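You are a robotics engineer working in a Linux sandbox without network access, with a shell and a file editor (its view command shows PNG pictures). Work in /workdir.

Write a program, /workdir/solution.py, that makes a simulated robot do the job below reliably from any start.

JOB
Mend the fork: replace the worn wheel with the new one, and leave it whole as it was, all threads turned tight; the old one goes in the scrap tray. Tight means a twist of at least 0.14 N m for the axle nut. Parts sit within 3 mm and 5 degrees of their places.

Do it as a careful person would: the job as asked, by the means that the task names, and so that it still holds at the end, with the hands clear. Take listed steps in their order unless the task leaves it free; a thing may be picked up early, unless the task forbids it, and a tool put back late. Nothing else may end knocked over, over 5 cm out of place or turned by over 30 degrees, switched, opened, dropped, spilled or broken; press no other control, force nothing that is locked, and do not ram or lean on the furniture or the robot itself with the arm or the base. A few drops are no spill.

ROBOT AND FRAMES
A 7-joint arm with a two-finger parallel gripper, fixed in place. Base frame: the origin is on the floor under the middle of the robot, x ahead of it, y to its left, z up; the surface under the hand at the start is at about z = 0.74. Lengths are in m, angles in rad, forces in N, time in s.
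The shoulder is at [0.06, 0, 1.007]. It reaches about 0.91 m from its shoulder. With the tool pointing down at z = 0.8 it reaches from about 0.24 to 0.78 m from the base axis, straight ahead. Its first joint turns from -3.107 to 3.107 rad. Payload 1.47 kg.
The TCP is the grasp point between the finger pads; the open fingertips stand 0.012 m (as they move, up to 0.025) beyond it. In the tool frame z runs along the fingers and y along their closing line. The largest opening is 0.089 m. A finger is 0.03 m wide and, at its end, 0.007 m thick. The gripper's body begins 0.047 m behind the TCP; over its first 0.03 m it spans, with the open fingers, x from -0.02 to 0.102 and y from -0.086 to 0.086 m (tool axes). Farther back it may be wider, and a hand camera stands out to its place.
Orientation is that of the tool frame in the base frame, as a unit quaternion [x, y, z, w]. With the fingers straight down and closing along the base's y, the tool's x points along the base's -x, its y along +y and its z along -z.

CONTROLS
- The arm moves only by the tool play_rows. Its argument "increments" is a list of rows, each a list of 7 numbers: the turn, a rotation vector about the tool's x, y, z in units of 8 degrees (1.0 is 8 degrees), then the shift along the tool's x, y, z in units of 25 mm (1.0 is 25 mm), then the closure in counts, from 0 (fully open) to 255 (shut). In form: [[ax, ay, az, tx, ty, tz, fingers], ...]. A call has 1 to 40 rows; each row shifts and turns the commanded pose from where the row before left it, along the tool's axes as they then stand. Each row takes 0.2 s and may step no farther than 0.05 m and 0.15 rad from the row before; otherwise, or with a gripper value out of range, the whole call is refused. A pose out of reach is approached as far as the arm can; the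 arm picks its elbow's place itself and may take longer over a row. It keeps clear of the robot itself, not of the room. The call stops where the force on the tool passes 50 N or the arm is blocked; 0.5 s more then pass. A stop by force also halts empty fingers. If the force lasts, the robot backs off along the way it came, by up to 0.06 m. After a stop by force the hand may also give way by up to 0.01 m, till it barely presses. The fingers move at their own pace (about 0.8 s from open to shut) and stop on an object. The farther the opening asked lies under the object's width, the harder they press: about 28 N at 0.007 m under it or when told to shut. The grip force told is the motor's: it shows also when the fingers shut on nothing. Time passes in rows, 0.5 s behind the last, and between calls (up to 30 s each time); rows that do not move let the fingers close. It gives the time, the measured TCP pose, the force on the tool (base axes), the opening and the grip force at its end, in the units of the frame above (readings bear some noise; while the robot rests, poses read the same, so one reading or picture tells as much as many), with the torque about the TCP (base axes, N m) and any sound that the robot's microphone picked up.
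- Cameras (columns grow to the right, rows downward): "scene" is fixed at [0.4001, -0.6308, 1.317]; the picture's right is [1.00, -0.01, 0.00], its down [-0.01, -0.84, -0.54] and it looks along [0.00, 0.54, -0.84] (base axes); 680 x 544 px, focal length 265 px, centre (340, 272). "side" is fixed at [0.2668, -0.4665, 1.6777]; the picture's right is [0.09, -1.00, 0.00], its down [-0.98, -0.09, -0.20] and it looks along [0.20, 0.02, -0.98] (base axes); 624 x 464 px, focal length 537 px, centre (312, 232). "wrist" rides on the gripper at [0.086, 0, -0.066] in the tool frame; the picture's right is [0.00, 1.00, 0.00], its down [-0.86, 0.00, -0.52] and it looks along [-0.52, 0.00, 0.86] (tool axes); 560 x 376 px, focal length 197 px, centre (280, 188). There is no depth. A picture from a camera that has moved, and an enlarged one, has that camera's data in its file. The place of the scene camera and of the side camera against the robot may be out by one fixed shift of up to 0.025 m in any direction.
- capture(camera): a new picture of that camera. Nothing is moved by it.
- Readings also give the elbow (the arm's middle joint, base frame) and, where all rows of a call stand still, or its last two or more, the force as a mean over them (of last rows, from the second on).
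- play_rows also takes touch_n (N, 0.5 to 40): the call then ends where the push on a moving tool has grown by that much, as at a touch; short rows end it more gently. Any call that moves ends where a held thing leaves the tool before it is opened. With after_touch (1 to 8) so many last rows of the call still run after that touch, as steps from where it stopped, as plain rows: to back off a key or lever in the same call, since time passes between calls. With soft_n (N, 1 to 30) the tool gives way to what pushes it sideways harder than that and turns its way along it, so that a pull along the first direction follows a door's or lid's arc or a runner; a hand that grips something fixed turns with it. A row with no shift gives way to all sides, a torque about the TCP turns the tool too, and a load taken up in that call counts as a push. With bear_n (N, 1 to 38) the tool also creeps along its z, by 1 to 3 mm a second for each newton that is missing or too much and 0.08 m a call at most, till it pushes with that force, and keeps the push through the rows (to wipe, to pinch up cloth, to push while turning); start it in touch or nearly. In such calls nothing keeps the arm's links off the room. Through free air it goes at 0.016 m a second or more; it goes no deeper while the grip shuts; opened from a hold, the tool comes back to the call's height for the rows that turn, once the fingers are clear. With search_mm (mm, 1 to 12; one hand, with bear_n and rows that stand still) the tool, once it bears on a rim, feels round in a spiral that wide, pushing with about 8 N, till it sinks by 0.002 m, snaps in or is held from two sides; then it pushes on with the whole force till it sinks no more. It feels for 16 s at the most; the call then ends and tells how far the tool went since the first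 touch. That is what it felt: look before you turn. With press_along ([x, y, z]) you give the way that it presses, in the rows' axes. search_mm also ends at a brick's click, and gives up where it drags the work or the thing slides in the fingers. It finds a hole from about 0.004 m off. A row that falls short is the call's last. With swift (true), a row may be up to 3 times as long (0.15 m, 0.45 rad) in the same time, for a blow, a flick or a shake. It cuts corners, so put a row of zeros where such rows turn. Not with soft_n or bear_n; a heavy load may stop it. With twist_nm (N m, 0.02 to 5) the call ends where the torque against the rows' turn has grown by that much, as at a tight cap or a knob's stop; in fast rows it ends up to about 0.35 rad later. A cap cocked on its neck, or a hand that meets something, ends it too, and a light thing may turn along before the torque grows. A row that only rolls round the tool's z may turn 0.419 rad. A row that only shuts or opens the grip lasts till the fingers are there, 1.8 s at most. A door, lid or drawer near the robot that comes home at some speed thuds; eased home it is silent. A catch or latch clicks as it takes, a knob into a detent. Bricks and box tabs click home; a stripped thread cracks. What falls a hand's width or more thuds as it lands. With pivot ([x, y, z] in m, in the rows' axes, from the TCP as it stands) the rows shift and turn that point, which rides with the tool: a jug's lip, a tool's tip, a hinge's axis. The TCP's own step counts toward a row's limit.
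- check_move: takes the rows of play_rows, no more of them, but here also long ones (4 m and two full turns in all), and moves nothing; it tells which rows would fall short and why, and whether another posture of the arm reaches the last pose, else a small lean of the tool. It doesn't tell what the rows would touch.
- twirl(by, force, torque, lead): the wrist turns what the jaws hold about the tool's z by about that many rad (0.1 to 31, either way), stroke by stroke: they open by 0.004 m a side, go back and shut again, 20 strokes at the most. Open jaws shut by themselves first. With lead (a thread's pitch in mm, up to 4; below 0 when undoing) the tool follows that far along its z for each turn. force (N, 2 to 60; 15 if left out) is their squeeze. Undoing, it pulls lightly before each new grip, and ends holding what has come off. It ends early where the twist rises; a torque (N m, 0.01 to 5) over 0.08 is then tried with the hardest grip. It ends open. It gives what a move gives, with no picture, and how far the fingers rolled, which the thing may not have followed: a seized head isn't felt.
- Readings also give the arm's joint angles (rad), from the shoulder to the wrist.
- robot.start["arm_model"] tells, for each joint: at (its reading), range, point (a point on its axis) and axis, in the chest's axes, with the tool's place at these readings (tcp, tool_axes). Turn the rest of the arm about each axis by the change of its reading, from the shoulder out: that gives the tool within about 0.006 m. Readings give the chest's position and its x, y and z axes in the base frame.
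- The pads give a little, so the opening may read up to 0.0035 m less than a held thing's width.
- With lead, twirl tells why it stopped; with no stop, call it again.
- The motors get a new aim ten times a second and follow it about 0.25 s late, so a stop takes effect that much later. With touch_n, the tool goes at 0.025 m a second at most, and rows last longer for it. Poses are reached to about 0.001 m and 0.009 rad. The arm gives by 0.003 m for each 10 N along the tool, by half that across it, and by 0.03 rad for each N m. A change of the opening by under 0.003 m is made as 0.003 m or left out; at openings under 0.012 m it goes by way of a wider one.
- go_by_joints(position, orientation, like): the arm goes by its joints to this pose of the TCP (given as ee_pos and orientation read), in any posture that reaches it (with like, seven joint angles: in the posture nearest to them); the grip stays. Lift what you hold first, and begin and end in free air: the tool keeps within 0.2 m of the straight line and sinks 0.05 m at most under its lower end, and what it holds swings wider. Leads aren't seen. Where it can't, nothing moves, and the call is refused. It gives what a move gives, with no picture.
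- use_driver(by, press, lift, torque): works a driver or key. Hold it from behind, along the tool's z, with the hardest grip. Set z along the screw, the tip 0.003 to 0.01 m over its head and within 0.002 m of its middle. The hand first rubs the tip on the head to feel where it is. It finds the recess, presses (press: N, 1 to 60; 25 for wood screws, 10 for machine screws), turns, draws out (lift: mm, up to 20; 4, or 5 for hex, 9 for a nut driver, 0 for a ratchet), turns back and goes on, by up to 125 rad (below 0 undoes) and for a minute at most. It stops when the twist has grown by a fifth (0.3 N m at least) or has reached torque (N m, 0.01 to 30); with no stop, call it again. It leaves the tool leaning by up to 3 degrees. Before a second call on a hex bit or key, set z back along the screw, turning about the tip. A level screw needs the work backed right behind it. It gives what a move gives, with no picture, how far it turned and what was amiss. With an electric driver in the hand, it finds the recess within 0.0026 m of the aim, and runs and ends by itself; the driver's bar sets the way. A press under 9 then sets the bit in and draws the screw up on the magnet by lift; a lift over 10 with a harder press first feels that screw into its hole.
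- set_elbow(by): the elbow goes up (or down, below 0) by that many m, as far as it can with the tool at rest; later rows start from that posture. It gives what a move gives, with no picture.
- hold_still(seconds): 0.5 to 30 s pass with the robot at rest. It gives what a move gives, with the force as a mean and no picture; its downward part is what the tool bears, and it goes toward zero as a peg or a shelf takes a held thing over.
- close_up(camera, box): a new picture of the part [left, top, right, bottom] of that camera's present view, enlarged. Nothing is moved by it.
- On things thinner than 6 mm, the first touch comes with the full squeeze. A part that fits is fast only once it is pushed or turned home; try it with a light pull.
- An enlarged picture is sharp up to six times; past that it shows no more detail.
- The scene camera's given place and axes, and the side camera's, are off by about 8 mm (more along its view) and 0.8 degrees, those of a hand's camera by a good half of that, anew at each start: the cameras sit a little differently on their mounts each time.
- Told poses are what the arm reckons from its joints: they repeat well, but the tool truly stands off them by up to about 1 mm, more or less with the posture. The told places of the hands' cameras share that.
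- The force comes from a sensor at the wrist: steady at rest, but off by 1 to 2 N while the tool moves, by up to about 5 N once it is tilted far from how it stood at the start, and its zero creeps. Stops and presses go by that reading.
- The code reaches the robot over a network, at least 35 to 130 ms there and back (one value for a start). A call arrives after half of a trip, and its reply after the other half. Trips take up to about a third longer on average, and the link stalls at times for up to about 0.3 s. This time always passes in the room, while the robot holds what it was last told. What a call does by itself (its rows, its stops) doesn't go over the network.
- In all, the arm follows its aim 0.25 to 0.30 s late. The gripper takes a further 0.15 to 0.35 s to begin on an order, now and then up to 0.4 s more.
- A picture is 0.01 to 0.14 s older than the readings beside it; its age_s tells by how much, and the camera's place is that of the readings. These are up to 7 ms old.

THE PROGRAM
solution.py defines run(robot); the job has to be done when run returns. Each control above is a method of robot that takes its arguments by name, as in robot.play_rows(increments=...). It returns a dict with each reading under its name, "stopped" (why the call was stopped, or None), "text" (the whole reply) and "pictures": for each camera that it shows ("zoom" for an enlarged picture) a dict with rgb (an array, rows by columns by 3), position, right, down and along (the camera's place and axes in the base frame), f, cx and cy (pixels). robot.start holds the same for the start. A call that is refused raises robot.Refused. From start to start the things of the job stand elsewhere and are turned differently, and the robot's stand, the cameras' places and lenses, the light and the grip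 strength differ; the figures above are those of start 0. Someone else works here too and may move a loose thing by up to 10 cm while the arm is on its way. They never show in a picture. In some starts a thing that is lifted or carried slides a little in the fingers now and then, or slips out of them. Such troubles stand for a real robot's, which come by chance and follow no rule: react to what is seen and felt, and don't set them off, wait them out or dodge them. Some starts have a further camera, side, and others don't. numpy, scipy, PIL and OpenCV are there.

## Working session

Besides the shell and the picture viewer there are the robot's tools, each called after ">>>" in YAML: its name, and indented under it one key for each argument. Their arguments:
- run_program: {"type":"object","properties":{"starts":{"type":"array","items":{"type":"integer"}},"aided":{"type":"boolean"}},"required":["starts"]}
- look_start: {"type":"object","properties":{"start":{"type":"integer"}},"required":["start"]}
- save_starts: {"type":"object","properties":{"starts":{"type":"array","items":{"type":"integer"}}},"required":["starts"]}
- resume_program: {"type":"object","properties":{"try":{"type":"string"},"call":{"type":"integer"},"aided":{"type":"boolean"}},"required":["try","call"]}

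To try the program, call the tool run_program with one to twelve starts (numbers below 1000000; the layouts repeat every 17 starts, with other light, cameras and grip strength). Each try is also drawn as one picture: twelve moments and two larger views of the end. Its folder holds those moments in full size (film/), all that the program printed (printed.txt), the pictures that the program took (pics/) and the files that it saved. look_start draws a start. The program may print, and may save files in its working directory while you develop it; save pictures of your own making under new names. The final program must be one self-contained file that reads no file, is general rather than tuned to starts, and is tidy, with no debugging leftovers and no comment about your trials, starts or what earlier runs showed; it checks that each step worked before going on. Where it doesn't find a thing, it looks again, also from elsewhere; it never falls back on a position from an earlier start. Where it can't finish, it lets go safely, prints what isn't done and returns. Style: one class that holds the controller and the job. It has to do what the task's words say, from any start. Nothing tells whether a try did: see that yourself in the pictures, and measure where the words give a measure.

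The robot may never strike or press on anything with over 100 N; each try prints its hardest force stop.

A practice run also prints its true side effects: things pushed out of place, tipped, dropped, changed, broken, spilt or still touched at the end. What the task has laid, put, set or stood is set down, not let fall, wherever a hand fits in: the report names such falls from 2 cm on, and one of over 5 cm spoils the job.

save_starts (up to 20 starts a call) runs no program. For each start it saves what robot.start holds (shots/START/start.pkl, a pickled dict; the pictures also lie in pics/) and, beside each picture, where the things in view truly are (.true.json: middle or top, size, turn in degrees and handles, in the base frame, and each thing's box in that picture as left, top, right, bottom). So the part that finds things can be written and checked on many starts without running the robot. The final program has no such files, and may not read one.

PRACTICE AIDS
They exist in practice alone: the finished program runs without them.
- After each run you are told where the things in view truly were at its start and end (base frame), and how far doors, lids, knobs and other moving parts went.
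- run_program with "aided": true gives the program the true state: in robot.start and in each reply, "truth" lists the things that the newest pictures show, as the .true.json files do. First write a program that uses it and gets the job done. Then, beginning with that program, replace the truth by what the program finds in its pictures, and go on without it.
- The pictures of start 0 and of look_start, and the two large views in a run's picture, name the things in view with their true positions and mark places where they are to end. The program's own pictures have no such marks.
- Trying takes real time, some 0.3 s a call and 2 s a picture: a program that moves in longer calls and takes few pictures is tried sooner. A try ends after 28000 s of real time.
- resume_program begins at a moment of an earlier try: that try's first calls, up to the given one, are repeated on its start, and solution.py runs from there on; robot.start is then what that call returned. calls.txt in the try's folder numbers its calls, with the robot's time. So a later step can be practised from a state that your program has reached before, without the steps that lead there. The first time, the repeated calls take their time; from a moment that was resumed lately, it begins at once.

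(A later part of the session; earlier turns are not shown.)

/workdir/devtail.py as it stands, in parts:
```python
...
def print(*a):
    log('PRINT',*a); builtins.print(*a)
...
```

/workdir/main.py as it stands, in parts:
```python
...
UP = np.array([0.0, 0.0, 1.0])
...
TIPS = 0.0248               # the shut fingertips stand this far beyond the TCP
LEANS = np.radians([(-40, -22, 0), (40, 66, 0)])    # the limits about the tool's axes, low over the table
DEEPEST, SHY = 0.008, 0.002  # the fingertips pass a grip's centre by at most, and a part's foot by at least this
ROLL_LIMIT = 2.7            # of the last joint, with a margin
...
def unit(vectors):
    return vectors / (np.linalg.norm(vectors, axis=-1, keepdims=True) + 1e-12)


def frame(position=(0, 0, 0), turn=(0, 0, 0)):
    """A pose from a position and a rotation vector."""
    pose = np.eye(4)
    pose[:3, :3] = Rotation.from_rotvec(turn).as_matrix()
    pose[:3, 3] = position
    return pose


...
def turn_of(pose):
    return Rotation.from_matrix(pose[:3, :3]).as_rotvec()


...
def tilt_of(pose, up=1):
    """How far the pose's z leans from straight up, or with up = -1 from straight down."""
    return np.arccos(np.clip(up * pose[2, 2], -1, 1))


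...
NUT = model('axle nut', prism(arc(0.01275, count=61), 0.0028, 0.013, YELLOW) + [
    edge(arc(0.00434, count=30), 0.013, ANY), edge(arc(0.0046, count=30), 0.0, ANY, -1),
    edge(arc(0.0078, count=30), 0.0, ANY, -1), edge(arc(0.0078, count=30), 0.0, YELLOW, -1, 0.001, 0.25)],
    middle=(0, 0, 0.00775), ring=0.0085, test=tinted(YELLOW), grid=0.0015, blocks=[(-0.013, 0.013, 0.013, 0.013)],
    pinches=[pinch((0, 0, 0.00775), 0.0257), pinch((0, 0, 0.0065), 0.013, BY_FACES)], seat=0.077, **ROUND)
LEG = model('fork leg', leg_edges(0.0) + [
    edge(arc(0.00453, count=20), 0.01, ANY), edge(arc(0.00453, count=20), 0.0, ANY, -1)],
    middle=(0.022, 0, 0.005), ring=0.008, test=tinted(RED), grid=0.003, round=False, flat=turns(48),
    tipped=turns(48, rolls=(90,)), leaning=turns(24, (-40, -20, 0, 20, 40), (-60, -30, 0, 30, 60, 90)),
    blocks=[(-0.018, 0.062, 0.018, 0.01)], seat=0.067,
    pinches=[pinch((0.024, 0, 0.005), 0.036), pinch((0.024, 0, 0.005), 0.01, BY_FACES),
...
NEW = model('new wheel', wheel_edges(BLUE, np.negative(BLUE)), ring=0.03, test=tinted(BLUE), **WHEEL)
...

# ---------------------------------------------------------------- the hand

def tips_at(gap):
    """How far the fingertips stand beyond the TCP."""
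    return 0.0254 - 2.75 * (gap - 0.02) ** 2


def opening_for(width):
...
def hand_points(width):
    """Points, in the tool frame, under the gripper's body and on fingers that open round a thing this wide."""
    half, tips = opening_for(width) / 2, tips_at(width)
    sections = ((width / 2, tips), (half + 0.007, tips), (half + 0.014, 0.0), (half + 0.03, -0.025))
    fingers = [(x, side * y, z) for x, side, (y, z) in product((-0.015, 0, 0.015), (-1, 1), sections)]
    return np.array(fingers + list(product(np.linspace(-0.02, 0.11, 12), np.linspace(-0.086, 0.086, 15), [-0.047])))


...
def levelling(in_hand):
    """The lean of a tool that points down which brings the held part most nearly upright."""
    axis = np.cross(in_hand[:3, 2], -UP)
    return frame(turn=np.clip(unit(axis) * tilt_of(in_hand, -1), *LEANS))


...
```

```bash
cd /workdir && sed -n 760,1210p main.py
```

```text
            if thing is not TRAY:
                self.fallen = thing
        raise RuntimeError(f'the {thing.name} was not found')

    # ------------------------------------------------------------ keeping clear

    def behind_fork(self, pose):
        """Whether a pose is on the fork's far side, where the leaflet stands up from the table."""
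        return self.room is not None and between(self.fork, pose)[1, 3] > 0.07

    def room_at(self, points):
        cells = apply(np.linalg.inv(self.fork), points)[:, :2] / MAP_CELL + MAP_CELLS // 2
        return ndimage.map_coordinates(self.room, cells.T, order=1, mode='nearest')

    def clearance(self, points, part):
        """How far these points stay from the fork, the loose things but this part, clutter and the table's edge."""
        obstacles = [(thing, self.where[thing.name]) for thing in (NUT, LEG, NEW, OLD, TRAY)
                     if thing.name in self.where and thing is not part]
        obstacles += [(FORK, self.fork)] + [(NEW, spot) for spot in self.taken_spots]
        heights = points[:, 2] - self.table
        return min(np.min(self.room_at(points) + 0.6 * heights), *(gap_to(*each, points) for each in obstacles))

    def comfort(self, tool, width, part):
        """How well the hand can take up this pose: above all room round it, then reach, then little turning."""
        reached = self.within_reach(tool)
        points = apply(reached, hand_points(width))
        if abs(self.roll(tool)) > ROLL_LIMIT or points[:, 2].min() < self.table - 0.002:
            return -np.inf
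        room = self.clearance(points, part)
        return (min(room, 0.02) + 3 * min(room - 0.004, 0) - 0.05 * angle(tool, reached)
                - 0.002 * abs(wrap(yaw_of(tool) - self.working_yaw)))

    # ------------------------------------------------------------ handling parts

    def seat(self, part):
        return lifted(self.fork, part.seat)

    def choose_grasp(self, part, pose, failed):
        """The best grasp unlike those that failed: one that holds the part square, or can turn it upright."""
        usual = usual_grasp(part, pose, self.working_yaw), part.pinches[0]
        if np.linalg.norm(between(self.fork, pose)[:2, 3]) < 0.003 and tilt_of(pose) < 0.1 and part.round:
            return usual

        def merit(grasp):
            tool, grip = grasp
            in_hand = between(tool, pose)
            awry = tilt_of(in_hand, -1) + 1.5 * tilt_of(levelling(in_hand) @ in_hand, -1)
            awry += 0.5 * (tilt_of(in_hand, -1) > 0.1) + (grip is not part.pinches[0])
            awry += 3 * sum(angle(tool, other) < 0.35 and distance(tool, other) < 0.012 for other in failed)
            return self.comfort(tool, grip.width, part) - 0.02 * awry

        return max(grasps(part, pose), key=merit, default=usual)

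    def approach(self, part, pose, hold, width):
        """Brings the open fingers round a part; gives the part's pose, or None if it has moved or is blocked."""
        self.set_fingers(opening_for(width))
        clear = tips_at(opening_for(width)) + 0.008 - apply(np.linalg.inv(hold), part.points)[:, 2].min()
        over = pose @ hold @ frame((0, 0, -clear))
        self.travel(at_height(over, max(over[2, 3], self.table + CARRY_HEIGHT)))
        for back in (clear, 0.0):
            tool = pose @ hold @ frame((0, 0, -back))
            self.move(tool, step=0.005, touch_n=5)
            expected, pose = pose, self.measure(part, pose, least=0.45)
            if pose is None and part is self.fallen:      # it may lie half hidden
                pose = expected
            if pose is None or angle(pose, expected) > 1.0 or distance(self.tool, tool) > 0.003:
                return None
            if np.linalg.norm(middle_of(part, pose) - middle_of(part, expected)) > 0.005:
                return None
        return pose

    def take(self, part):
        """Grips a part wherever it lies and lifts it."""
        failed = []
        for _ in range(8):
            pose = self.locate(part, skip=len(failed) // 2)
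            tool, grip = self.choose_grasp(part, pose, failed)
            width = grip.width
            pose = self.approach(part, pose, between(pose, tool), width)
            if pose is not None:
                self.set_fingers(width - 0.008)
                if self.grips(width):
                    self.held, self.in_hand, self.width, self.fallen = part, between(self.tool, pose), width, None
                    return self.lift(part)
                self.set_fingers(opening_for(width))
                self.fallen = part
            failed.append(tool)
            self.back_out()
        raise RuntimeError(f'the {part.name} could not be gripped')

    def lift(self, part):
        start = self.aim
        self.measure_in_hand()
        height = max(self.table + self.carry_height(), start[2, 3] + 0.02)
        if not self.move(at_height(start, height), step=0.005, touch_n=15):
            self.move(start, step=0.003, touch_n=6)
            self.release()
            raise InterruptedError(f'the {part.name} does not come free')

    def holds_square(self):
        """Whether the held part sits in the fingers in the usual way."""
        pose = self.tool @ self.in_hand
        usual = usual_grasp(self.held, np.eye(4), 0.0)
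        return (self.width == self.held.pinches[0].width and tilt_of(self.in_hand, -1) < 0.1
                and distance(pose @ usual, self.tool) < 0.008)

    def carry_height(self):
        return CARRY_HEIGHT + (0.0 if self.holds_square() else 0.035)

    def holding_at(self, pose):
        """The tool's pose that puts the held part at this pose."""
        return pose @ np.linalg.inv(self.in_hand)

    def turned_for(self, pose, yaw):
        """A pose for a round part that lets the hand keep this yaw."""
        return pose @ frame(turn=(yaw - yaw_of(self.holding_at(pose))) * UP)

    def foot_over(self, pose):
        return lowest(self.held, self.tool @ self.in_hand) - lowest(self.held, pose)

    def bring_over(self, pose, height):
        """Brings the held part over a pose; tells whether it hangs there free and well seen."""
        self.travel(at_height(self.holding_at(pose), self.table + self.carry_height()))
        self.measure_in_hand()
        free = self.move(lifted(self.holding_at(pose), height), step=0.005, touch_n=5)
        return self.measure_in_hand() and free

    def lower_onto(self, pose, force):
        """Lowers the held part till it bears; gives how high over the pose it then is (endless if it met nothing)."""
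        if self.move(lifted(self.holding_at(pose), -0.008), step=0.002, touch_n=force):
            return np.inf
        return self.foot_over(pose)

    def back_out(self):
        """Draws the open fingers back the way they point, and up."""
        if tilt_of(self.aim, -1) > 0.2:
            self.move(lifted(self.aim @ frame((0, 0, -0.035)), 0.01), step=0.005)
        self.rise()

    def release(self, gap=None):
        part, self.held = self.held, None
        self.where[part.name] = self.tool @ self.in_hand
        if tilt_of(self.where[part.name]) > 0.15:
            self.fallen = part
        self.set_fingers(gap or opening_for(self.width))
        self.back_out()

    def parking_pose(self):
        """A pose for the held part on a bare place near the fork, as nearly upright as the hand can bring it."""
        part, lean = self.held, levelling(self.in_hand)
        outline = apply(self.in_hand, part.points[::3])
        points = np.vstack([hand_points(self.width), apply(self.in_hand, part.points)])
        height = np.max(apply(lean, points)[:, 2])

        def merit(tool):
            room = self.clearance(apply(tool, outline) * (1, 1, 0) + self.table * UP, part) - 0.025
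            value = self.comfort(tool, self.width, part) + 4 * min(room, 0) + min(room, 0.02)
            value -= 0.04 * distance(tool, self.fork)
            if tilt_of(lean) > 0.45:        # the hand lies toward the table's front, and aslant to the forearm
                aslant = abs(wrap(np.arctan2(tool[1, 2], tool[0, 2]) - self.bearing(tool)))
                value += 0.1 * tool[:3, 2] @ self.fork[:3, 1] - 0.01 * abs(self.roll(tool)) - (not 0.5 < aslant < 1.6)
            return value - tilt_of(self.within_reach(pointing_down(tool[:3, 3] + 0.11 * UP, 0.0)), -1)

        places = apply(self.fork, list(product(np.arange(-0.2, 0.24, 0.015), np.arange(-0.15, 0.06, 0.015), [height])))
        places = places[np.linalg.norm((places - self.where[TRAY.name][:3, 3])[:, :2], axis=1) > 0.07]
        yaws = self.working_yaw + (np.arange(12) * np.pi / 6 if tilt_of(lean) > 0.45 else np.zeros(1))
        return max((pointing_down(place, yaw) @ lean for place, yaw in product(places, yaws)), key=merit) @ self.in_hand

    def park(self, part):
        """Sets the held part down on the table; one that isn't held square is turned toward upright on the way."""
        for _ in range(3):
            pose = self.parking_pose()
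            self.bring_over(pose, 0.012)
            if self.foot_over(pose) < 0.018 and self.lower_onto(pose, 3) < 0.005:
                if tilt_of(self.aim, -1) > 0.45:
                    self.move(lifted(self.aim, 0.001 - min(0.0, self.foot_over(pose))), step=0.002)
                return self.release()
            self.taken_spots.append(frame(np.append(middle_of(part, pose)[:2], self.table)))
        raise RuntimeError(f'no place was found to set the {part.name} down')

    def transfer(self, part, put):
        """Takes a part and puts it somewhere, anew after each mishap."""
        for _ in range(20):
            try:
                if not self.held:
                    self.take(part)
                if self.holds_square():
                    return put(part)
                self.park(part)
            except InterruptedError as mishap:
                print(f'Trying again: {mishap}.')
        raise RuntimeError(f'the {part.name} could not be put in its place')

    def attempt(self, part, put):
        """A transfer that tells whether it worked; it may fail only with the part out of the hand and off the axle."""
        try:
            self.transfer(part, put)
        except RuntimeError as trouble:
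            if self.held or distance(self.where[part.name], self.seat(part)) < 0.01:
                raise
            print(f'For now, {trouble}.')
            self.fallen = part
            return False
        return True

    def take_off(self, part):
        """Parks a part; one that falls out of the hand's way is fetched when the wheel is off."""
        if not self.attempt(part, self.park):
            self.strays.append(part)

    def put_back(self, part, put, below):
        """Puts a part on the axle; if it falls out of the hand's way, the parts below it come off to fetch it."""
        if not self.attempt(part, put):
            for other in reversed(below):
                self.transfer(other, self.park)
            self.attempt(part, self.park)
            for other in below:
                self.transfer(other, self.mount)
            self.transfer(part, put)

    # ------------------------------------------------------------ the steps of the job

    def fork_candidates(self):
        """Rough poses of the fork: from the first pictures, then from new ones with the hand elsewhere."""
        pictures = self.robot.start['pictures']
        for bearing in (0.0, 0.8, -0.8, 1.6, -1.6, None):
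            fits = []
            for picture in pictures.values():
                view = make_view(picture, white_of(picture))
                found = seek(FORK, view, np.append(self.shoulder[:2], TABLE), 0.8, FORK.flat)
                fits += [fit(FORK, poses[0], view, depth=0.015, tilt=0.01) for poses in likeliest(FORK, found, view, 3)]
            for best in sorted(fits, key=lambda result: -result.quality)[:3]:
                if best.quality > 0.4:
                    yield frame((*best.pose[:2, 3], TABLE), yaw_of(best.pose) * UP)
            if bearing is not None:
                self.travel(self.over_table(bearing, 0.42, LOOKOUT_HEIGHT, 2.4))
                pictures = {name: self.robot.capture(camera=name)['pictures'][name] for name in pictures}

    def find_fork(self):
        """Finds the fork and gives a wide picture of the table round it."""
        for rough in self.fork_candidates():
            self.fork = rough
            self.travel(next(self.lookouts(FORK)))
            picture = self.robot.capture(camera='wrist')['pictures']['wrist']
            self.white = white_of(picture)
            pose, _ = self.measure_fork(rough, 0.035, 0.6)
            if pose is not None:
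                self.fork = frame(pose[:3, 3], yaw_of(pose) * UP)
                return picture
        raise RuntimeError('the fork was not found')

    def calibrate_camera(self):
        """Sees the fork from all round, which fixes the camera's place on the hand and the fork's on the table."""
        first = self.roll(pointing_down(self.fork[:3, 3], self.working_yaw))
        for height, shift in ((0.16, 0.0), (0.175, 0.4), (0.15, -0.4)):
            place = np.append(apply(self.fork, (0.02, 0, 0))[:2], TABLE + height)
            views, poses = [], []
            for roll in (*(np.sign(first) * np.array([2.1, 0.0, -2.1]) + shift), first):
                self.travel(pointing_down(place, self.bearing(frame(place)) + roll))
                pose, view = self.measure_fork(self.fork, 0.012, 0.45)
                if pose is not None:
                    views.append(view)
                    poses.append(pose)
            if len(views) == 4:
                correction, fork, agreement = calibrate(views, poses)
                if agreement > 0.8:
                    self.correction, self.fork = correction, fork
                    return
        raise RuntimeError('the fork could not be measured')

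    def feel_nut(self, margin):
        """How far the nut's top lies over where it is thought to be when it is home."""
        top = pointing_down(apply(self.seat(NUT), (0, 0, NUT.blocks[0][3] + TIPS)), self.working_yaw)
        self.move(lifted(top, margin))
        self.set_fingers(0)
        if self.move(lifted(top, -margin), step=0.002, touch_n=3):
            raise RuntimeError('the nut was not felt on the axle')
        height = self.tool[2, 3] - top[2, 3]
        self.move(lifted(self.aim, 0.02), step=0.01)
        return height

    def survey(self):
        picture = self.find_fork()
        self.calibrate_camera()
        height = self.feel_nut(0.025)
        self.correction[:3, 3] += height * UP @ (self.tool @ self.camera_on_tool)[:3, :3]
        self.fork = lifted(self.fork, height)
        self.table = self.fork[2, 3]
        view = make_view(picture, self.white, self.correction)
        known = [(FORK, self.fork), (OLD, self.seat(OLD)), (NUT, self.seat(NUT))]
        for thing in (NEW, TRAY):
            found = seek(thing, view, self.fork[:3, 3], 0.4, thing.flat)
            guesses = [poses[0] for poses in likeliest(thing, found, view, 2)]
            best = best_fit(thing, guesses, view, depth=0.001, tilt=0.005)
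            if best.quality > 0.4:
                self.where[thing.name] = best.pose
                known.append((thing, best.pose))
        self.room = map_table(view, self.fork, known)
        for thing in (NEW, TRAY):
            if thing.name not in self.where:
                self.locate(thing)
        self.where.update({part.name: self.seat(part) for part in (OLD, LEG, NUT)})

    def twirl(self, foot, **arguments):
        """Turns the nut, whose foot is at this height over its seat; gives its new height and why it stopped."""
        self.move(usual_grasp(NUT, lifted(self.seat(NUT), foot), yaw_of(self.aim)), step=0.003, touch_n=10)
        stopped = self.command('twirl', **arguments) or ''
        self.aim = self.tool
        self.closure = round(255 * (1 - self.reading['finger_gap'] / OPEN))
        foot -= self.reading['fingers rolled'] * PITCH / (2 * np.pi)
        return float(np.clip(foot, 0, AXLE_TOP - NUT.seat)), stopped

    def unscrew(self, foot=0.0):
        """Turns the nut off its thread; it ends in the fingers or loose on the axle's tip."""
        width = NUT.pinches[0].width
        self.set_fingers(opening_for(width))
        self.travel(at_height(usual_grasp(NUT, self.seat(NUT), self.working_yaw), self.table + CARRY_HEIGHT))
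        for _ in range(10):
            foot, stopped = self.twirl(foot, by=-31, force=40, lead=-1000 * PITCH)
            if 'come off' in stopped or 'nothing' in stopped:
                self.where[NUT.name] = lifted(self.seat(NUT), foot)
                if self.grips(width):
                    self.closure = round(255 * (1 - (width - 0.008) / OPEN))
                    self.held, self.in_hand, self.width = NUT, np.linalg.inv(usual_grasp(NUT, np.eye(4), 0.0)), width
                return
        raise RuntimeError('the nut did not come off its thread')

    def remove_nut(self):
        self.unscrew()
        self.take_off(NUT)

    def remove_wheel(self):
        if not (self.attempt(OLD, self.scrap) or self.is_scrapped()):
            raise RuntimeError('the worn wheel is not in the tray')
        for part in self.strays:
            self.transfer(part, self.park)

    def scrap(self, wheel):
        """Sets the held wheel down in the tray, with the fingers toward the tray's far ends."""
        for _ in range(4):
            tray = self.locate(TRAY)
            floor = frame((*tray[:2, 3], self.table + TRAY_FLOOR))
            tools = [usual_grasp(wheel, floor, yaw_of(tray) + turn) for turn in np.arange(24) * np.pi / 12]
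            pose = self.turned_for(floor, yaw_of(max(tools, key=lambda tool: self.comfort(tool, self.width, wheel))))
            self.bring_over(pose, TRAY.blocks[0][3] + 0.014)
            now = self.measure(TRAY, tray, least=0.35)
            if now is not None and distance(now, tray) < 0.008 and self.lower_onto(pose, 4) < 0.014:
                self.release(self.width + 0.008)
                if not self.is_scrapped():
                    raise InterruptedError('the worn wheel is not in the tray')
                return
        raise RuntimeError('the worn wheel could not be set down in the tray')

    def is_scrapped(self):
        wheel = between(self.locate(TRAY), self.locate(OLD))
        return bool(np.all(np.abs(middle_of(OLD, wheel)[:2]) < (0.03, 0.04)) and lowest(OLD, wheel) < 0.012)

    def thread_on(self, part, rest):
        """Lowers the held part over the axle till its foot is at most this far over its seat."""
        for _ in range(3):
            yaw = self.working_yaw
            pose = self.seat(part) if part is LEG else self.turned_for(self.seat(part), yaw)
            hover = AXLE_TOP - part.seat + 0.006
            if not (self.bring_over(pose, hover) and self.holds_square()):
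                break
            self.move(lifted(self.holding_at(pose), hover), step=0.002)
            if self.lower_onto(lifted(pose, rest - 0.002), 6) <= 0.002:
                return
            self.command('play_rows', increments=[[0, 0, 0, 0, 0, 0, self.closure]] * 15, bear_n=10, search_mm=4)
            self.aim = self.tool
            self.measure_in_hand()
            if self.foot_over(pose) <= rest:
                return
        self.park(part)
        raise InterruptedError(f'the {part.name} did not go onto the axle')

    def mount(self, part):
        self.thread_on(part, 0.002)
        self.release()
        pose = self.measure(part, self.seat(part))
        if pose is None or distance(pose, self.seat(part)) > 0.003 or angle(pose, self.seat(part)) > 0.06:
            raise InterruptedError(f'the {part.name} does not sit in its place')

    def twist_of_nut(self):
        """Twists the nut on with the hardest grip; gives the twist that it held against."""
        self.set_fingers(0)
        twist, zero = 0.0, self.reading['torque'][2]
        for _ in range(4):
            self.command('play_rows', increments=[[0, 0, 0.5, 0, 0, 0, 255]])
            twist = max(twist, self.reading['torque'][2] - zero)
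        self.set_fingers(opening_for(self.width))
        self.aim = self.tool
        return twist

    def screw_on(self, nut):
        self.thread_on(nut, AXLE_TOP - nut.seat)
        foot = self.foot_over(self.seat(nut))
        self.held = None
        self.where[nut.name] = self.seat(nut)
        for _ in range(7):
            foot, stopped = self.twirl(foot, by=31, force=20, torque=TIGHT + 0.01, lead=1000 * PITCH)
            tight = stopped and 'nothing' not in stopped and self.twist_of_nut() >= TIGHT
            if tight or 'nothing' in stopped:
                break
        self.rise()
        if not tight:
            self.fallen = nut
            raise InterruptedError('the nut did not come tight')
        foot = self.feel_nut(0.015)
        if foot > 0.002:
            self.unscrew(foot)
            raise InterruptedError('the nut came tight before it was home')

    def finish(self):
        self.set_fingers(OPEN)
        if not self.is_scrapped():
            self.transfer(OLD, self.scrap)
        self.rise(0.24)

    def let_go(self):
        """Sets down what is held, if it can, and takes the hand clear."""
        try:
            if self.held:
                self.park(self.held)
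        except (RuntimeError, InterruptedError, self.robot.Refused):
            if self.held:
                self.move(at_height(self.aim, self.table), step=0.003, touch_n=3)
        self.held = None
        self.set_fingers(min(OPEN, self.reading['finger_gap'] + 0.012))
        self.rise(0.24)

    def work(self):
        steps = [('find the fork and its parts', self.survey),
                 ('take the axle nut off', self.remove_nut),
                 ('take the fork leg off', lambda: self.take_off(LEG)),
                 ('put the worn wheel in the scrap tray', self.remove_wheel),
                 ('fit the new wheel', lambda: self.transfer(NEW, self.mount)),
                 ('put the fork leg back', lambda: self.put_back(LEG, self.mount, [NEW])),
                 ('screw the axle nut tight', lambda: self.put_back(NUT, self.screw_on, [NEW, LEG])),
                 ('check the tray and clear the hand', self.finish)]
        for number, (_, step) in enumerate(steps):
            try:
                step()
            except (RuntimeError, InterruptedError, self.robot.Refused) as trouble:
                print(f'Stopped: {trouble}. Not done: {"; ".join(name for name, _ in steps[number:])}.')
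                return self.let_go()
        print('Done: the new wheel is fitted, the nut is home and tight, and the worn wheel lies in the tray.')


def run(robot):
    ForkRepair(robot).work()
```

```bash
cd /workdir && cat devtail.py mk.py lg.py chaos.py staged.py tl.py; ls runs | tail -15; cat runs/036_start6355/log.txt | tail -120
```

```text
# ---- development logging
import builtins, time, traceback
def log(*a):
    with open('log.txt','a') as f: builtins.print(*a,file=f)
def print(*a):
    log('PRINT',*a); builtins.print(*a)
np.set_printoptions(precision=1,suppress=True,linewidth=200)
NAMES={'fork leg':'red fork leg'}
class Spy:
    def __init__(s,r): s.r=r; s.T={}; s.Refused=r.Refused; s.start=r.start; s.n=0; s.t=0; s.low=9; s.wound=0; s.note(r.start)
    def note(s,o):
        for t in o.get('truth') or []:
            if 'centre' in t: s.T[t['name']]=t
    def __getattr__(s,name):
        def f(**k):
            o=getattr(s.r,name)(**k); s.n+=1; s.note(o); s.t=o.get('time_s',s.t)
            if o['stopped'] and ('as much as was asked' not in o['stopped'] or k.get('touch_n',0)>=5): log('    stop',s.n,name,k.get('touch_n'),o['stopped'][:110],o.get('ee_pos'),o.get('force'))
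            if 'elbow' in o:
                s.low=min(s.low,o['elbow'][2])
                if o['elbow'][2]<0.95: log('    elbow',s.n,o['elbow'])
            if 'joint angles' in o and abs(o['orientation'][2])+abs(o['orientation'][3])<0.1:
                J=o['joint angles']; w=max(abs(wrap(J[0]-np.arctan2(o['ee_pos'][1],o['ee_pos'][0]-0.06))),abs(J[2]),abs(J[4])); s.wound=max(s.wound,w)
            if name=='go_by_joints': log('UNWIND',s.n,'was',round(s.wound,2),o['joint angles']); s.wound=0
            if 'out of reach' in o['text']: log('SHORT',s.n,[l for l in o['text'].split('\n') if 'out of reach' in l][0][47:])
            if name=='twirl': log('    twirl',s.n,o['fingers rolled'],o['ee_pos'],o['finger_gap'],o['force'],s.T.get('axle nut',{}).get('centre'))
            if 'search_mm' in k: log('    search',s.n,o.get('the tool went since the first touch'),o['ee_pos'],o['force'])
            for l in o['text'].split('\n'):
                if any(w in l.lower() for w in ('sound','microphone','heard','thud','crack','click')): log('    sound',s.n,name,l[:150])
            return o
        return f
def traced(cls):
    def desc(self,x):
        if isinstance(x,np.ndarray) and x.shape==(4,4):
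            if self.fork is None: return str(x[:3,3]*1000)
            d=between(self.fork,x); return f'{d[:3,3]*1000} y{np.degrees(yaw_of(d)):.1f} t{np.degrees(tilt_of(x)):.1f}'
        if isinstance(x,SimpleNamespace): return getattr(x,'name','view')
        if isinstance(x,tuple): return ' '.join(desc(self,y) for y in x)
        if isinstance(x,float): return f'{x:.4f}'
        if callable(x): return x.__name__
        return str(x)[:60] if not isinstance(x,dict) else 'pic'
    def err(self,thing,pose):
        t=self.robot.T.get(NAMES.get(thing.name,thing.name))
        if t is None or pose is None: return ''
        b=thing.blocks[0]; c=apply(pose,[(b[0]+b[1])/2,0,b[3]/2]); return f'err {(c-t["centre"])@self.fork[:3,:3]*1000} true tilt {t["tilt"]}'
    def wrapit(name):
        f=getattr(cls,name)
        def g(self,*a,**k):
            if name in('transfer','unscrew','finish','survey'): log(f'== {self.robot.n} {self.robot.t:.0f}s',name,desc(self,a))
            t0=time.process_time(); Q.clear(); r=f(self,*a,**k); q=' '.join(f'q{x:.2f}' for x in Q[-1:])
            if name=='measure': log('  measure',self.robot.n,a[0].name,q,desc(self,r),err(self,a[0],r))
            elif name=='measure_in_hand': log('  inhand',self.robot.n,q,between(usual_grasp(self.held,np.eye(4),0.0),np.linalg.inv(self.in_hand))[:3,3]*1000,f't{np.degrees(tilt_of(self.in_hand,-1)):.1f}',self.reading['finger_gap'],'F',self.reading['force'],err(self,self.held,self.tool@self.in_hand))
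            elif name=='measure_fork': log('  fork',self.robot.n,q,desc(self,r[0]))
            elif name=='survey': log('  corr',self.correction[:3,3]*1000,np.degrees(turn_of(self.correction))*100,'fork',self.fork[:3,3]*1000,np.degrees(yaw_of(self.fork)),{k:desc(self,v) for k,v in self.where.items() if k in('new wheel','scrap tray')}); cv2.imwrite('room.png',np.clip(128+self.room*2000,0,255).astype(np.uint8))
            elif name=='lower_onto': log('  lower',self.robot.n,f'{r*1000:.1f}','off',between(a[0],self.tool@self.in_hand)[:2,3]*1000,self.reading['force'])
            elif name not in('transfer','unscrew','finish'): log(' ',name,self.robot.n,desc(self,r),f'cpu{time.process_time()-t0:.1f}')
            return r
        setattr(cls,name,g)
    for n in('transfer','unscrew','finish','survey','measure','measure_in_hand','measure_fork','lower_onto','parking_pose','choose_grasp','feel_nut','twist_of_nut','spot','is_scrapped'): wrapit(n)
Q=[]
_best=best_fit
def best_fit(*a,**k):
    r=_best(*a,**k); Q.append(r.quality); return r
traced(ForkRepair)
def run(robot):
    s=Spy(robot)
    try: ForkRepair(s).work()
    except Exception: log(traceback.format_exc()); raise
    log('END',s.n,s.t,time.process_time(),'elbow',s.low,'wound',round(s.wound,2))

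import pickle, base64
PARTS={p.name:p for p in (NUT,LEG,NEW,OLD,TRAY)}
def save_state(j):
    d={k:v for k,v in vars(j).items() if k!='robot'}; d['held']=j.held.name if j.held else None
    d['reading']={k:v for k,v in j.reading.items() if k not in('pictures','truth')}
    d['lens']=SimpleNamespace(**dict(vars(j.lens),image=np.zeros(j.lens.image.shape[:2]+(0,))))
    d['T']=j.robot.T; d['n']=j.robot.n; d['room']=j.room.astype(np.float16)
    pickle.dump(d,open(f'state_{j.robot.n}.pkl','wb'))
def load_state(robot,blob):
    import zlib
    d=pickle.loads(zlib.decompress(base64.b64decode(blob))); s=Spy(robot); s.T=d.pop('T'); s.n=d.pop('n')
    j=ForkRepair.__new__(ForkRepair); vars(j).update(d); j.robot=s; j.held=PARTS.get(d['held']); j.room=j.room.astype(float)
    return j
def snap(j,tag,thing=None,pose=None):
    v=j.look() if thing is None else j.zoom(thing,pose,0.025)
    keep(j,tag,v)
def keep(j,tag,v):
    d=dict(vars(v)); d['image']=cv2.imencode('.png',np.clip(v.image*170,0,255).astype(np.uint8))[1]
    d.update(truth=dict(j.robot.T),tool=j.tool,fork=j.fork,gap=j.reading['finger_gap'])
    pickle.dump(d,open(f'{j.robot.n:03d}_{tag}.pkl','wb'))
import sys,zlib,base64
# mk.py tail.py [state.pkl]
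src=open('main.py').read()+open('devtail.py').read()
if len(sys.argv)>2: src+='\nBLOB='+repr(base64.b64encode(zlib.compress(open(sys.argv[2],'rb').read())))+'\n'
if len(sys.argv)>1: src+=open(sys.argv[1]).read()
open('solution.py','w').write(src)
import sys,glob,re
# lg.py runprefix : compact story of each run
for d in sorted(glob.glob(f'runs/{sys.argv[1]}*')):
    L=open(d+'/log.txt').read().split('\n'); print('#',d[5:]); nn=0
    for l in L:
        if re.match(r'  spot \d+ None',l): nn+=1; continue
        if re.match(r'DROP|UNWIND|SHORT|PRINT (?!Done|.*slipped)|END|Traceback|\w*Error|  spot',l) or ('stop' in l and not re.search('asked|come off|sank',l)):
            l=re.sub(r'; the commanded pose[^\[]*',' ',l); l=re.sub(r'(\d)\.\d(?=[ \]])',r'\1',l); l=re.sub(' +',' ',l)
            print('  ',(f'({nn} none)' if nn else '')+l[:120]); nn=0

# ---- practice harness: lets go of the held part at random moments, to exercise the recovery code
import random
P_DROP, MAX_DROPS, ONLY = 0.4, 4, None
class Dropper(Spy):
    def play_rows(s, **k):
        j=s.j; rows=k['increments']; call=Spy.__getattr__(s,'play_rows')
        if not j.held: s.left=None
        elif s.left is None:
            fresh=j.tool[2,3]-j.table>0.045
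            go=s.drops<MAX_DROPS and (ONLY is None or j.held.name in ONLY) and s.rng.random()<P_DROP*(1.6 if fresh else 1)*(0.3 if not j.holds_square() else 1)
            s.left=s.rng.randrange(3,26) if go else 10**6
        if j.held and 'bear_n' not in k and np.abs(np.array(rows)[:,:6]).sum()>0:
            n=s.left; s.left-=len(rows)
            if s.left<0:
                n=max(n,1); c=int(max(0,255*(1-(j.width+0.02)/OPEN)))
                z=j.tool[2,3]-0.025*np.sum(np.array(rows)[:n,5]); s.left=10**6
                if z>j.table+0.055 and z>j.tool[2,3]-0.02:
                    s.drops+=1; n=min(n,len(rows)-1)
                    o=call(**dict(k,increments=rows[:n]+[r[:6]+[c] for r in rows[n:n+3]]))
                    call(increments=[[0,0,0,0,0,0,c]]*3)
                    o=call(increments=[[0,0,0,0,0,0,min(255,j.closure+12)]])
                    t=s.T.get(NAMES.get(j.held.name,j.held.name))
                    log('DROP',s.n,j.held.name,'from',between(j.fork,frame(o['ee_pos']))[:3,3]*1000,'to',apply(np.linalg.inv(j.fork),t['centre'])*1000,'tilt',t['tilt'])
                    o['stopped']='dropped'
                    return o
        return call(**k)
def run(robot):
    s=Dropper(robot); s.drops=0; s.left=None; s.rng=random.Random(int(robot.start['pictures']['wrist']['rgb'].sum())); s.j=ForkRepair(s)
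    try: s.j.work()
    except Exception: log(traceback.format_exc()); raise
    log('END',s.n,s.t,time.process_time(),'elbow',s.low,'wound',round(s.wound,2))

# ---- practice harness: puts parts in awkward places to exercise the recovery code
import random
class J(ForkRepair):
    todo={'worn wheel','fork leg','axle nut'}
    def fumble(self):
        c=int(max(0,255*(1-(self.width+0.012)/OPEN)))
        self.robot.play_rows(increments=[[0]*6+[c]]*3)
        self.robot.play_rows(increments=[[0,0,0,0,0,-1,c]]*4)
        self.todo=self.todo-{self.held.name}
        t=self.robot.T.get(NAMES.get(self.held.name,self.held.name))
        log('DROP',self.robot.n,self.held.name,'to',apply(np.linalg.inv(self.fork),t['centre'])*1000,'tilt',t['tilt'])
        self.closure=min(255,self.closure+12)
        self.command('play_rows',increments=[[0]*6+[self.closure]])
    def lower_onto(self,pose,force):
        if self.held is OLD and OLD.name in self.todo and force==4:
            t=self.where[TRAY.name]; r=self.rng
            self.move(frame(t[:3,:3]@(r.choice((-1,1))*r.uniform(.008,.014),r.choice((-1,1))*r.uniform(.018,.024),-0.006))@self.aim,touch_n=3); self.fumble()
        return super().lower_onto(pose,force)
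    def mount(self,part):
        if part is NEW and NUT.name in self.todo:       # the nut goes under the wheel's place first
            self.park(NEW); self.take(NUT); a=self.rng.uniform(2.0,4.3)
            pose=self.turned_for(self.fork@frame((0.036*np.cos(a),0.036*np.sin(a),0.0075)),self.working_yaw)
            self.bring_over(pose,0.03); self.lower_onto(pose,3); self.release(); self.todo=self.todo-{NUT.name}
            log('DROP staged nut',np.degrees(a)); self.fallen=None; self.take(NEW)
        super().mount(part)
def run(robot):
    s=Spy(robot); j=J(s); j.rng=random.Random(int(robot.start['pictures']['wrist']['rgb'].sum()))
    try: j.work()
    except Exception: log(traceback.format_exc()); raise
    log('END',s.n,s.t,time.process_time(),'elbow',s.low,'wound',round(s.wound,2))

def run(robot):
    r=robot.start
    T=frame(r['ee_pos'],Rotation.from_quat(r['orientation']).as_rotvec())
    r=robot.play_rows(increments=[[0,0,0,0,0,-1,0]]*9); print(r['ee_pos'],r['joint angles'])
    b=np.arctan2(r['ee_pos'][1],r['ee_pos'][0]-0.06)
    P=pointing_down((0.06+0.48*np.cos(b),0.48*np.sin(b),1.1),yaw_of(T))
    try:
        r=robot.go_by_joints(position=P[:3,3].tolist(),orientation=Rotation.from_matrix(P[:3,:3]).as_quat().tolist(),like=[b,0,0,1.6,0,1.5,-wrap(yaw_of(P)-b)])
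        print(r['text'])
    except robot.Refused as e: print('refused',e)
035_start105
035_start106
035_start98
036_start10399
036_start11410
036_start12421
036_start1300
036_start2311
036_start3322
036_start4333
036_start5344
036_start6355
036_start7366
036_start8377
036_start9388
== 0 0s survey 
  fork 4 q0.90 [-11.8  -7.6   2.7] y0.1 t0.6
  fork 7 q0.84 [ 9.5  3.  -0.3] y-0.0 t0.4
  fork 9 q0.86 [-2.5  5.3 -0.6] y-0.1 t0.5
  fork 11 q0.81 [ 7.4 15.4 -0.1] y-0.1 t0.8
  fork 13 q0.91 [-0.1  0.8 -0.7] y-0.2 t0.5
  feel_nut 17 -0.0045 cpu0.0
  corr [ 5.2 -0.1  4.2] [-26.8  36.9  13. ] fork [469.2 429.4 738.6] -89.8695800721713 {'new wheel': '[  30.4 -158.4   -0.1] y89.9 t0.0', 'scrap tray': '[185.9  35.4  -0.1] y-164.1 t0.0'}
== 17 41s unscrew 
    twirl 21 -15.027 [0.4686, 0.4293, 0.8456] 0.0388 [-0.5, 0.0, 0.7] [0.47, 0.43, 0.827]
    twirl 23 -12.566 [0.4694, 0.4299, 0.8486] 0.0388 [-0.5, -0.1, 0.4] [0.47, 0.43, 0.829]
    stop 25 twirl None it has come off its thread and is still held [0.4686, 0.43, 0.8565] [-0.4, -0.2, 0.2]
    twirl 25 -12.566 [0.4686, 0.43, 0.8565] 0.0256 [-0.4, -0.2, 0.2] [0.469, 0.43, 0.837]
== 25 249s transfer axle nut park
  parking_pose 25 [-110.    0.   -0.] y180.0 t0.0 cpu0.3
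  inhand 28 q0.96 [ 0.4  0.9 -0.2] t0.5 0.0256 F [-0.5, -0.2, 0.3] err [ 0.8 -1.  -2.7] true tilt 1
  inhand 30 q0.95 [ 0.2  0.7 -0.2] t0.8 0.0256 F [-0.5, -0.2, 0.1] err [ 0.4 -1.5 -2.8] true tilt 1
  lower 31 -0.7 off [ 0.2 -0.2] [-0.5, -0.1, 1.1]
== 33 264s transfer fork leg park
  measure 36 fork leg q0.92 [-0.8 -0.2 67.1] y0.0 t0.0 err [-0.3 -0.9 -1.3] true tilt 1
  choose_grasp 36 [23.2 -0.2 93.8] y-180.0 t180.0 view cpu0.0
  measure 41 fork leg q0.98 [-1.1 -0.2 66.6] y0.0 t0.0 err [-0.5 -0.9 -1.8] true tilt 1
  measure 43 fork leg q0.96 [-1.  -0.3 66.6] y0.1 t0.0 err [-0.4 -1.  -1.8] true tilt 1
  inhand 45 q0.95 [ 0.3 -0.5  0.2] t0.4 0.036 F [-0.3, -0.1, 1.1] err [-0.3 -1.3 -1.9] true tilt 0
  parking_pose 46 [-119.3 -120.4    0. ] y-0.2 t0.0 cpu0.3
  inhand 48 q0.98 [ 0.6 -0.8  0.3] t0.5 0.036 F [-0.6, -0.2, 0.0] err [ 0.2 -0.4 -2.1] true tilt 0
  inhand 50 q0.98 [ 0.7 -0.3 -0.1] t0.7 0.036 F [-0.3, 0.0, -0.2] err [ 0.2 -1.  -2.4] true tilt 0
  lower 51 -0.9 off [ 0.3 -0.1] [-0.5, -0.3, 1.4]
== 53 291s transfer worn wheel scrap
  measure 56 worn wheel q0.86 [-1.  -0.7 31.6] y-0.0 t0.0 err [-0.4 -1.5 -1.3] true tilt 0
  choose_grasp 56 [-1.  -0.7 52.5] y180.0 t180.0 view cpu0.0
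  measure 61 worn wheel q0.82 [-0.8 -0.3 31.5] y0.0 t0.0 err [-0.2 -1.1 -1.4] true tilt 0
  measure 63 worn wheel q0.74 [-1.4 -0.5 31.6] y0.0 t0.0 err [-0.8 -1.2 -1.3] true tilt 0
  inhand 65 q0.74 [ 0.3 -0.1 -1. ] t0.6 0.0756 F [-0.7, -0.8, 2.8] err [-0.7 -1.  -1.4] true tilt 0
  measure 69 scrap tray q0.71 [180.4  33.1   0.5] y-163.3 t0.0 err [-0.1 -1.3 -0.9] true tilt 0
  inhand 72 q0.51 [ 0.3 -0.1 -1. ] t0.6 0.0756 F [0.1, 0.1, -1.2] err [ 0.7 -0.4 15.7] true tilt 1
  inhand 74 q0.87 [  1.3  -0.  -17.3] t1.0 0.0756 F [-0.4, 0.2, -1.2] err [ 1.4 -1.4 -0.5] true tilt 1
  measure 75 scrap tray q0.69 [182.6  33.1   0.9] y-163.2 t0.0 err [ 2.1 -1.2 -0.5] true tilt 0
  lower 76 0.7 off [ 0.7 -0.2] [-0.4, -0.1, 0.4]
  measure 81 scrap tray q0.95 [180.3  33.2   0.8] y-163.2 t0.0 err [-0.2 -1.1 -0.6] true tilt 0
  measure 83 worn wheel q0.99 [178.5  32.7   4.2] y166.4 t0.0 err [-0.  -0.7 -0.7] true tilt 0
  is_scrapped 83 True cpu0.1
== 83 334s transfer new wheel mount
  measure 85 new wheel q0.99 [  28.4 -159.5    0.6] y89.9 t0.0 err [-0.6 -2.2 -0.3] true tilt 0
  choose_grasp 85 [  28.4 -159.5   21.5] y-86.4 t180.0 view cpu0.1
  measure 90 new wheel q0.91 [  29.6 -159.6    0.4] y89.9 t0.0 err [ 0.5 -2.3 -0.5] true tilt 0
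  measure 92 new wheel q0.84 [  29.7 -160.1    0.2] y89.9 t0.0 err [ 0.6 -2.8 -0.7] true tilt 0
  inhand 94 q0.84 [0.3 0.1 0. ] t0.2 0.0756 F [-0.3, 0.1, 0.8] err [ 0.5 -1.7 -0.5] true tilt 0
  inhand 97 q0.82 [-0.7 -0.1 -0.2] t0.2 0.0756 F [-0.4, 0.2, -1.3] err [-0.8 -0.7 -1.2] true tilt 0
  inhand 99 q0.83 [-0.7 -0.1 -0. ] t0.1 0.0756 F [-0.4, -0.2, -1.3] err [-0.1 -0.4 -1.3] true tilt 0
    stop 101 play_rows 6 stopped in row 33: the force on the tool changed by as much as was asked; the commanded pose now lies on the r [0.4695, 0.4306, 0.7908] [-0.6, 0.1, 0.7]
  lower 101 0.2 off [-0.5  0.1] [-0.6, 0.1, 0.7]
  measure 104 new wheel q0.84 [ 0.4 -0.8 31.7] y-0.0 t0.0 err [ 1.  -1.5 -1.2] true tilt 0
== 104 370s transfer fork leg mount
  measure 107 fork leg q0.97 [-118.3 -121.    -0. ] y-0.1 t0.0 err [ 0.6 -1.  -1.4] true tilt 0
  choose_grasp 107 [ -94.3 -121.    26.7] y179.9 t180.0 view cpu0.0
  measure 112 fork leg q0.99 [-118.8 -120.5   -0. ] y-0.2 t0.0 err [ 0.  -0.5 -1.4] true tilt 0
  measure 114 fork leg q0.99 [-118.6 -120.6   -0. ] y-0.2 t0.0 err [ 0.3 -0.6 -1.4] true tilt 0
  inhand 116 q0.99 [-0.7 -0.4 -0.5] t0.6 0.036 F [-0.5, 0.0, 0.3] err [ 0.3 -0.9 -1.9] true tilt 0
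  inhand 119 q1.00 [-0.6 -0.1 -0.9] t0.7 0.036 F [-0.9, 0.3, -0.4] err [-0.3 -0.7 -2.1] true tilt 0
  inhand 121 q1.00 [-0.5 -0.5 -0.5] t0.6 0.036 F [-0.4, 0.1, -0.3] err [-0.3 -1.1 -2.2] true tilt 0
    stop 123 play_rows 6 stopped in row 16: the force on the tool changed by as much as was asked; the commanded pose now lies on the r [0.4697, 0.4065, 0.8327] [-1.3, 0.1, 0.7]
  lower 123 -0.3 off [-0.6 -0.2] [-1.3, 0.1, 0.7]
  measure 126 fork leg q0.93 [-0.9  0.1 66.9] y-0.0 t0.0 err [-0.3 -0.6 -1.5] true tilt 1
== 126 399s transfer axle nut screw_on
  measure 129 axle nut q0.91 [-110.5    0.2    0. ] y-179.7 t0.0 err [ 0.1 -1.8 -1.9] true tilt 0
  choose_grasp 129 [-110.5    0.2   27.3] y174.9 t180.0 view cpu0.1
  measure 134 axle nut q0.00 None 
  measure 138 axle nut q0.00 None 
  measure 141 axle nut q0.91 [-119.2   62.7    0. ] y89.9 t0.0 err [ 0.2 -0.3 -1.9] true tilt 0
  spot 141 [-119.2   62.7    0. ] y89.9 t0.0 cpu0.3
  choose_grasp 141 [-119.2   62.7   27.3] y178.3 t180.0 view cpu0.1
  measure 146 axle nut q0.91 [-120.    62.5    0.7] y89.9 t0.0 err [-0.6 -0.5 -1.2] true tilt 0
  measure 148 axle nut q0.94 [-120.2   62.7    0.6] y89.9 t0.0 err [-0.8 -0.3 -1.3] true tilt 0
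  inhand 150 q0.96 [-0.5 -0.3 -0.5] t4.0 0.026 F [-0.5, 0.3, 0.3] err [-0.4 -0.6 -2.3] true tilt 0
    stop 151 play_rows 15 stopped in row 13: the held thing left the tool; the commanded pose is now the measured one [0.5311, 0.5503, 0.8284] [-0.6, 0.4, 0.2]
PRINT Trying again: the axle nut slipped out of the fingers.
  measure 160 axle nut q0.87 [-120.6   18.7   13. ] y-90.1 t180.0 err [ 0.9 -1.3 -1.9] true tilt 180
  spot 160 [-120.6   18.7   13. ] y-90.1 t180.0 cpu1.9
  choose_grasp 160 [-121.2   13.9   29.8] y-97.5 t168.8 view cpu0.1
  measure 165 axle nut q0.90 [-120.6   18.    13. ] y-90.1 t180.0 err [ 0.9 -2.  -1.9] true tilt 180
  measure 167 axle nut q0.96 [-120.3   17.3   13. ] y-90.1 t180.0 err [ 1.2 -2.8 -1.9] true tilt 180
  inhand 169 q0.95 [ 4.4 -1.  45.2] t168.4 0.026 F [-0.5, 0.5, 0.3] err [ 0.2 -2.2 -2.4] true tilt 180
  parking_pose 170 [-111.9  -13.5   18. ] y107.1 t102.3 cpu3.5
  inhand 173 q0.96 [ 5.4 -0.1 44.9] t168.4 0.0256 F [-0.5, 0.3, -0.7] err [ 1.  -0.2 -0.6] true tilt 102
  inhand 175 q0.98 [ 5.9  0.1 45.3] t168.6 0.0256 F [-0.2, 0.1, -0.9] err [ 0.7  0.1 -1.5] true tilt 102
  lower 176 -1.8 off [-1.6 -0.8] [-0.4, 0.0, 0.4]
  measure 187 axle nut q0.92 [-115.5    4.6   13.5] y89.9 t180.0 err [ 0.1 -1.4 -1.4] true tilt 180
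  spot 187 [-115.5    4.6   13.5] y89.9 t180.0 cpu0.4
  choose_grasp 187 [-117.4    0.1   30.2] y-113.5 t168.8 view cpu0.1
  measure 192 axle nut q0.93 [-115.5    4.    13. ] y89.9 t180.0 err [ 0.  -2.  -1.9] true tilt 180
  measure 194 axle nut q0.95 [-116.2    4.3   13.4] y89.9 t180.0 err [-0.7 -1.7 -1.5] true tilt 180
  inhand 196 q0.94 [-4.5  2.3 44.9] t168.6 0.026 F [-0.6, 0.4, 0.0] err [-0.  -2.  -2.8] true tilt 180
    stop 197 play_rows 15 stopped in row 6: the held thing left the tool; the commanded pose is now the measured one [0.4679, 0.5477, 0.7955] [-0.6, 0.3, -0.1]
PRINT Trying again: the axle nut slipped out of the fingers.
  measure 203 axle nut q0.88 [-117.5    5.    13.7] y89.8 t180.0 err [ 0.1 -1.  -1.2] true tilt 180
  spot 203 [-117.5    5.    13.7] y89.8 t180.0 cpu0.4
  choose_grasp 203 [-122.4    5.4   30.5] y175.6 t168.7 view cpu0.1
  measure 208 axle nut q0.93 [-117.8    6.    13.3] y89.8 t180.0 err [-0.3 -0.  -1.6] true tilt 180
  measure 210 axle nut q0.95 [-118.1    5.4   13.4] y89.8 t180.0 err [-0.6 -0.6 -1.5] true tilt 180
  inhand 212 q0.93 [-0.3  4.9 45.7] t173.3 0.026 F [-0.6, 0.3, -0.2] err [ 0.2 -0.3 -2.8] true tilt 180
  parking_pose 213 [-111.9  -12.2   43.2] y-3.3 t96.3 cpu3.7
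  inhand 216 q0.87 [-0.5  5.1 44.9] t173.4 0.026 F [-0.1, -0.5, -1.2] err [ 0.5 -0.4 -0.6] true tilt 96
  inhand 218 q0.93 [-1.3  4.5 44.9] t173.3 0.026 F [0.1, -0.1, -1.1] err [ 1.  -0.3 -0.6] true tilt 96
  lower 219 inf off [4.2 7.2] [-0.2, 0.2, -1.3]
  parking_pose 219 [ 129.3 -118.    43.2] y-3.4 t96.3 cpu4.0
  inhand 224 q0.98 [-1.2  4.6 45. ] t173.2 0.026 F [0.1, 0.0, -1.1] err [ 0.6 -0.2  1. ] true tilt 96
  inhand 226 q0.94 [-1.1  4.3 44.7] t173.4 0.026 F [0.0, 0.3, -0.9] err [ 1.  -0.3  0.9] true tilt 96
  lower 227 inf off [3.1 6.1] [0.0, 0.0, -1.4]
  parking_pose 227 [234.2 -88.2  43.4] y-3.7 t96.4 cpu4.4
  inhand 232 q0.79 [-0.6  4.9 45.4] t173.2 0.026 F [-0.1, -0.4, -1.2] err [ 0.3 -0.5  0.4] true tilt 97
  inhand 235 q0.91 [-0.5  4.8 45.5] t174.0 0.026 F [-0.1, 0.1, -1.4] err [0.8 0.7 0.7] true tilt 97
  lower 236 inf off [3.4 6.2] [0.2, -0.3, -1.7]
PRINT Stopped: no place was found to set the axle nut down. Not done: screw the axle nut tight; check the tray and clear the hand.
  parking_pose 236 [ -38.3 -119.2   19.3] y9.1 t106.6 cpu4.2
    stop 240 play_rows None stopped in row 8: the held thing left the tool; the commanded pose is now the measured one [0.3341, 0.4637, 0.9092] [-0.1, 0.0, -0.4]
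    sound 240 play_rows heard: thud
END 242 602.6 40.001122796 elbow 0.9611 wound 1.93
```

```bash
cd /workdir && cp main.py main_v4.py && cat > ed9.py <<'EOF'
s=open('main.py').read()
def rep(a,b):
    global s
    assert s.count(a)==1,(s.count(a),a); s=s.replace(a,b)
rep("""LEANS = np.radians([(-40, -22, 0), (40, 66, 0)])    # the limits about the tool's axes, low over the table
""","")
rep("""# ---------------------------------------------------------------- the hand
""","""# ---------------------------------------------------------------- the hand

# The leans about the tool's x and y that keep the gripper's body and the camera higher than the fingertips.
LEANS = np.array([frame(turn=np.radians((x, y, 0))) for x, y in product(range(-40, 41), range(-22, 67))
                  if abs(x) <= 40 * np.cos(np.radians(y)) ** 2])

""")
rep("""    axis = np.cross(in_hand[:3, 2], -UP)
    return frame(turn=np.clip(unit(axis) * tilt_of(in_hand, -1), *LEANS))
""","""    return LEANS[np.argmin(LEANS[:, 2] @ in_hand[:, 2])]
""")
open('main.py','w').write(s)
EOF
python ed9.py && cat > t12.py <<'EOF'
from main import *
import time
print(len(LEANS))
for part,w in ((NUT,0.0257),(NUT,0.013),(LEG,0.036),(LEG,0.01),(LEG,0.08),(NEW,0.0756),(NEW,0.035)):
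    hp=hand_points(w); fing=hp[:24]; body=hp[24:]
    shut=np.array([(x,s*(w/2+0.007),tips_at(w)) for x in(-.015,.015) for s in(-1,1)])
    a=(LEANS[:,2,:3]@fing.T).max(1); b=(LEANS[:,2,:3]@body.T).max(1); c=(LEANS[:,2,:3]@shut.T).max(1)
    print(part.name,w,'open fingers under shut',round((a-c).max()*1000,1),'body over shut',round((c-b).min()*1000,1))
for t in ((173,0),(0,173),(0,-173),(0,168),(0,-168),(90,0),(0,90),(0,-90),(20,10),(0.4,0.3)):
    ih=frame(turn=np.radians((*t,0)))@frame(turn=(np.pi,0,0))
    l=levelling(ih); print(t,np.degrees(turn_of(l)).round(),np.degrees(tilt_of(l@ih,-1)).round(1))
EOF
time python t12.py
```

```text
5203
axle nut 0.0257 open fingers under shut 6.7 body over shut -14.6
axle nut 0.013 open fingers under shut 6.7 body over shut -18.1
fork leg 0.036 open fingers under shut 6.7 body over shut -12.3
fork leg 0.01 open fingers under shut 6.7 body over shut -19.0
fork leg 0.08 open fingers under shut 2.8 body over shut -7.3
new wheel 0.0756 open fingers under shut 4.2 body over shut -7.4
new wheel 0.035 open fingers under shut 6.7 body over shut -12.5
(173, 0) [-6. 66.  0.] 112.9
(0, 173) [-6. 66.  0.] 120.7
(0, -173) [-6. 66.  0.] 106.8
(0, 168) [-6. 66.  0.] 125.7
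(0, -168) [-6. 66.  0.] 101.8
(90, 0) [-40.   0.   0.] 50.0
(0, 90) [  0. -22.   0.] 68.0
(0, -90) [ 0. 66.  0.] 24.0
(20, 10) [-20. -10.   0.] 0.0
(0.4, 0.3) [0. 0. 0.] 0.5
real	0m0.456s
user	0m0.605s
sys	0m0.048s
```

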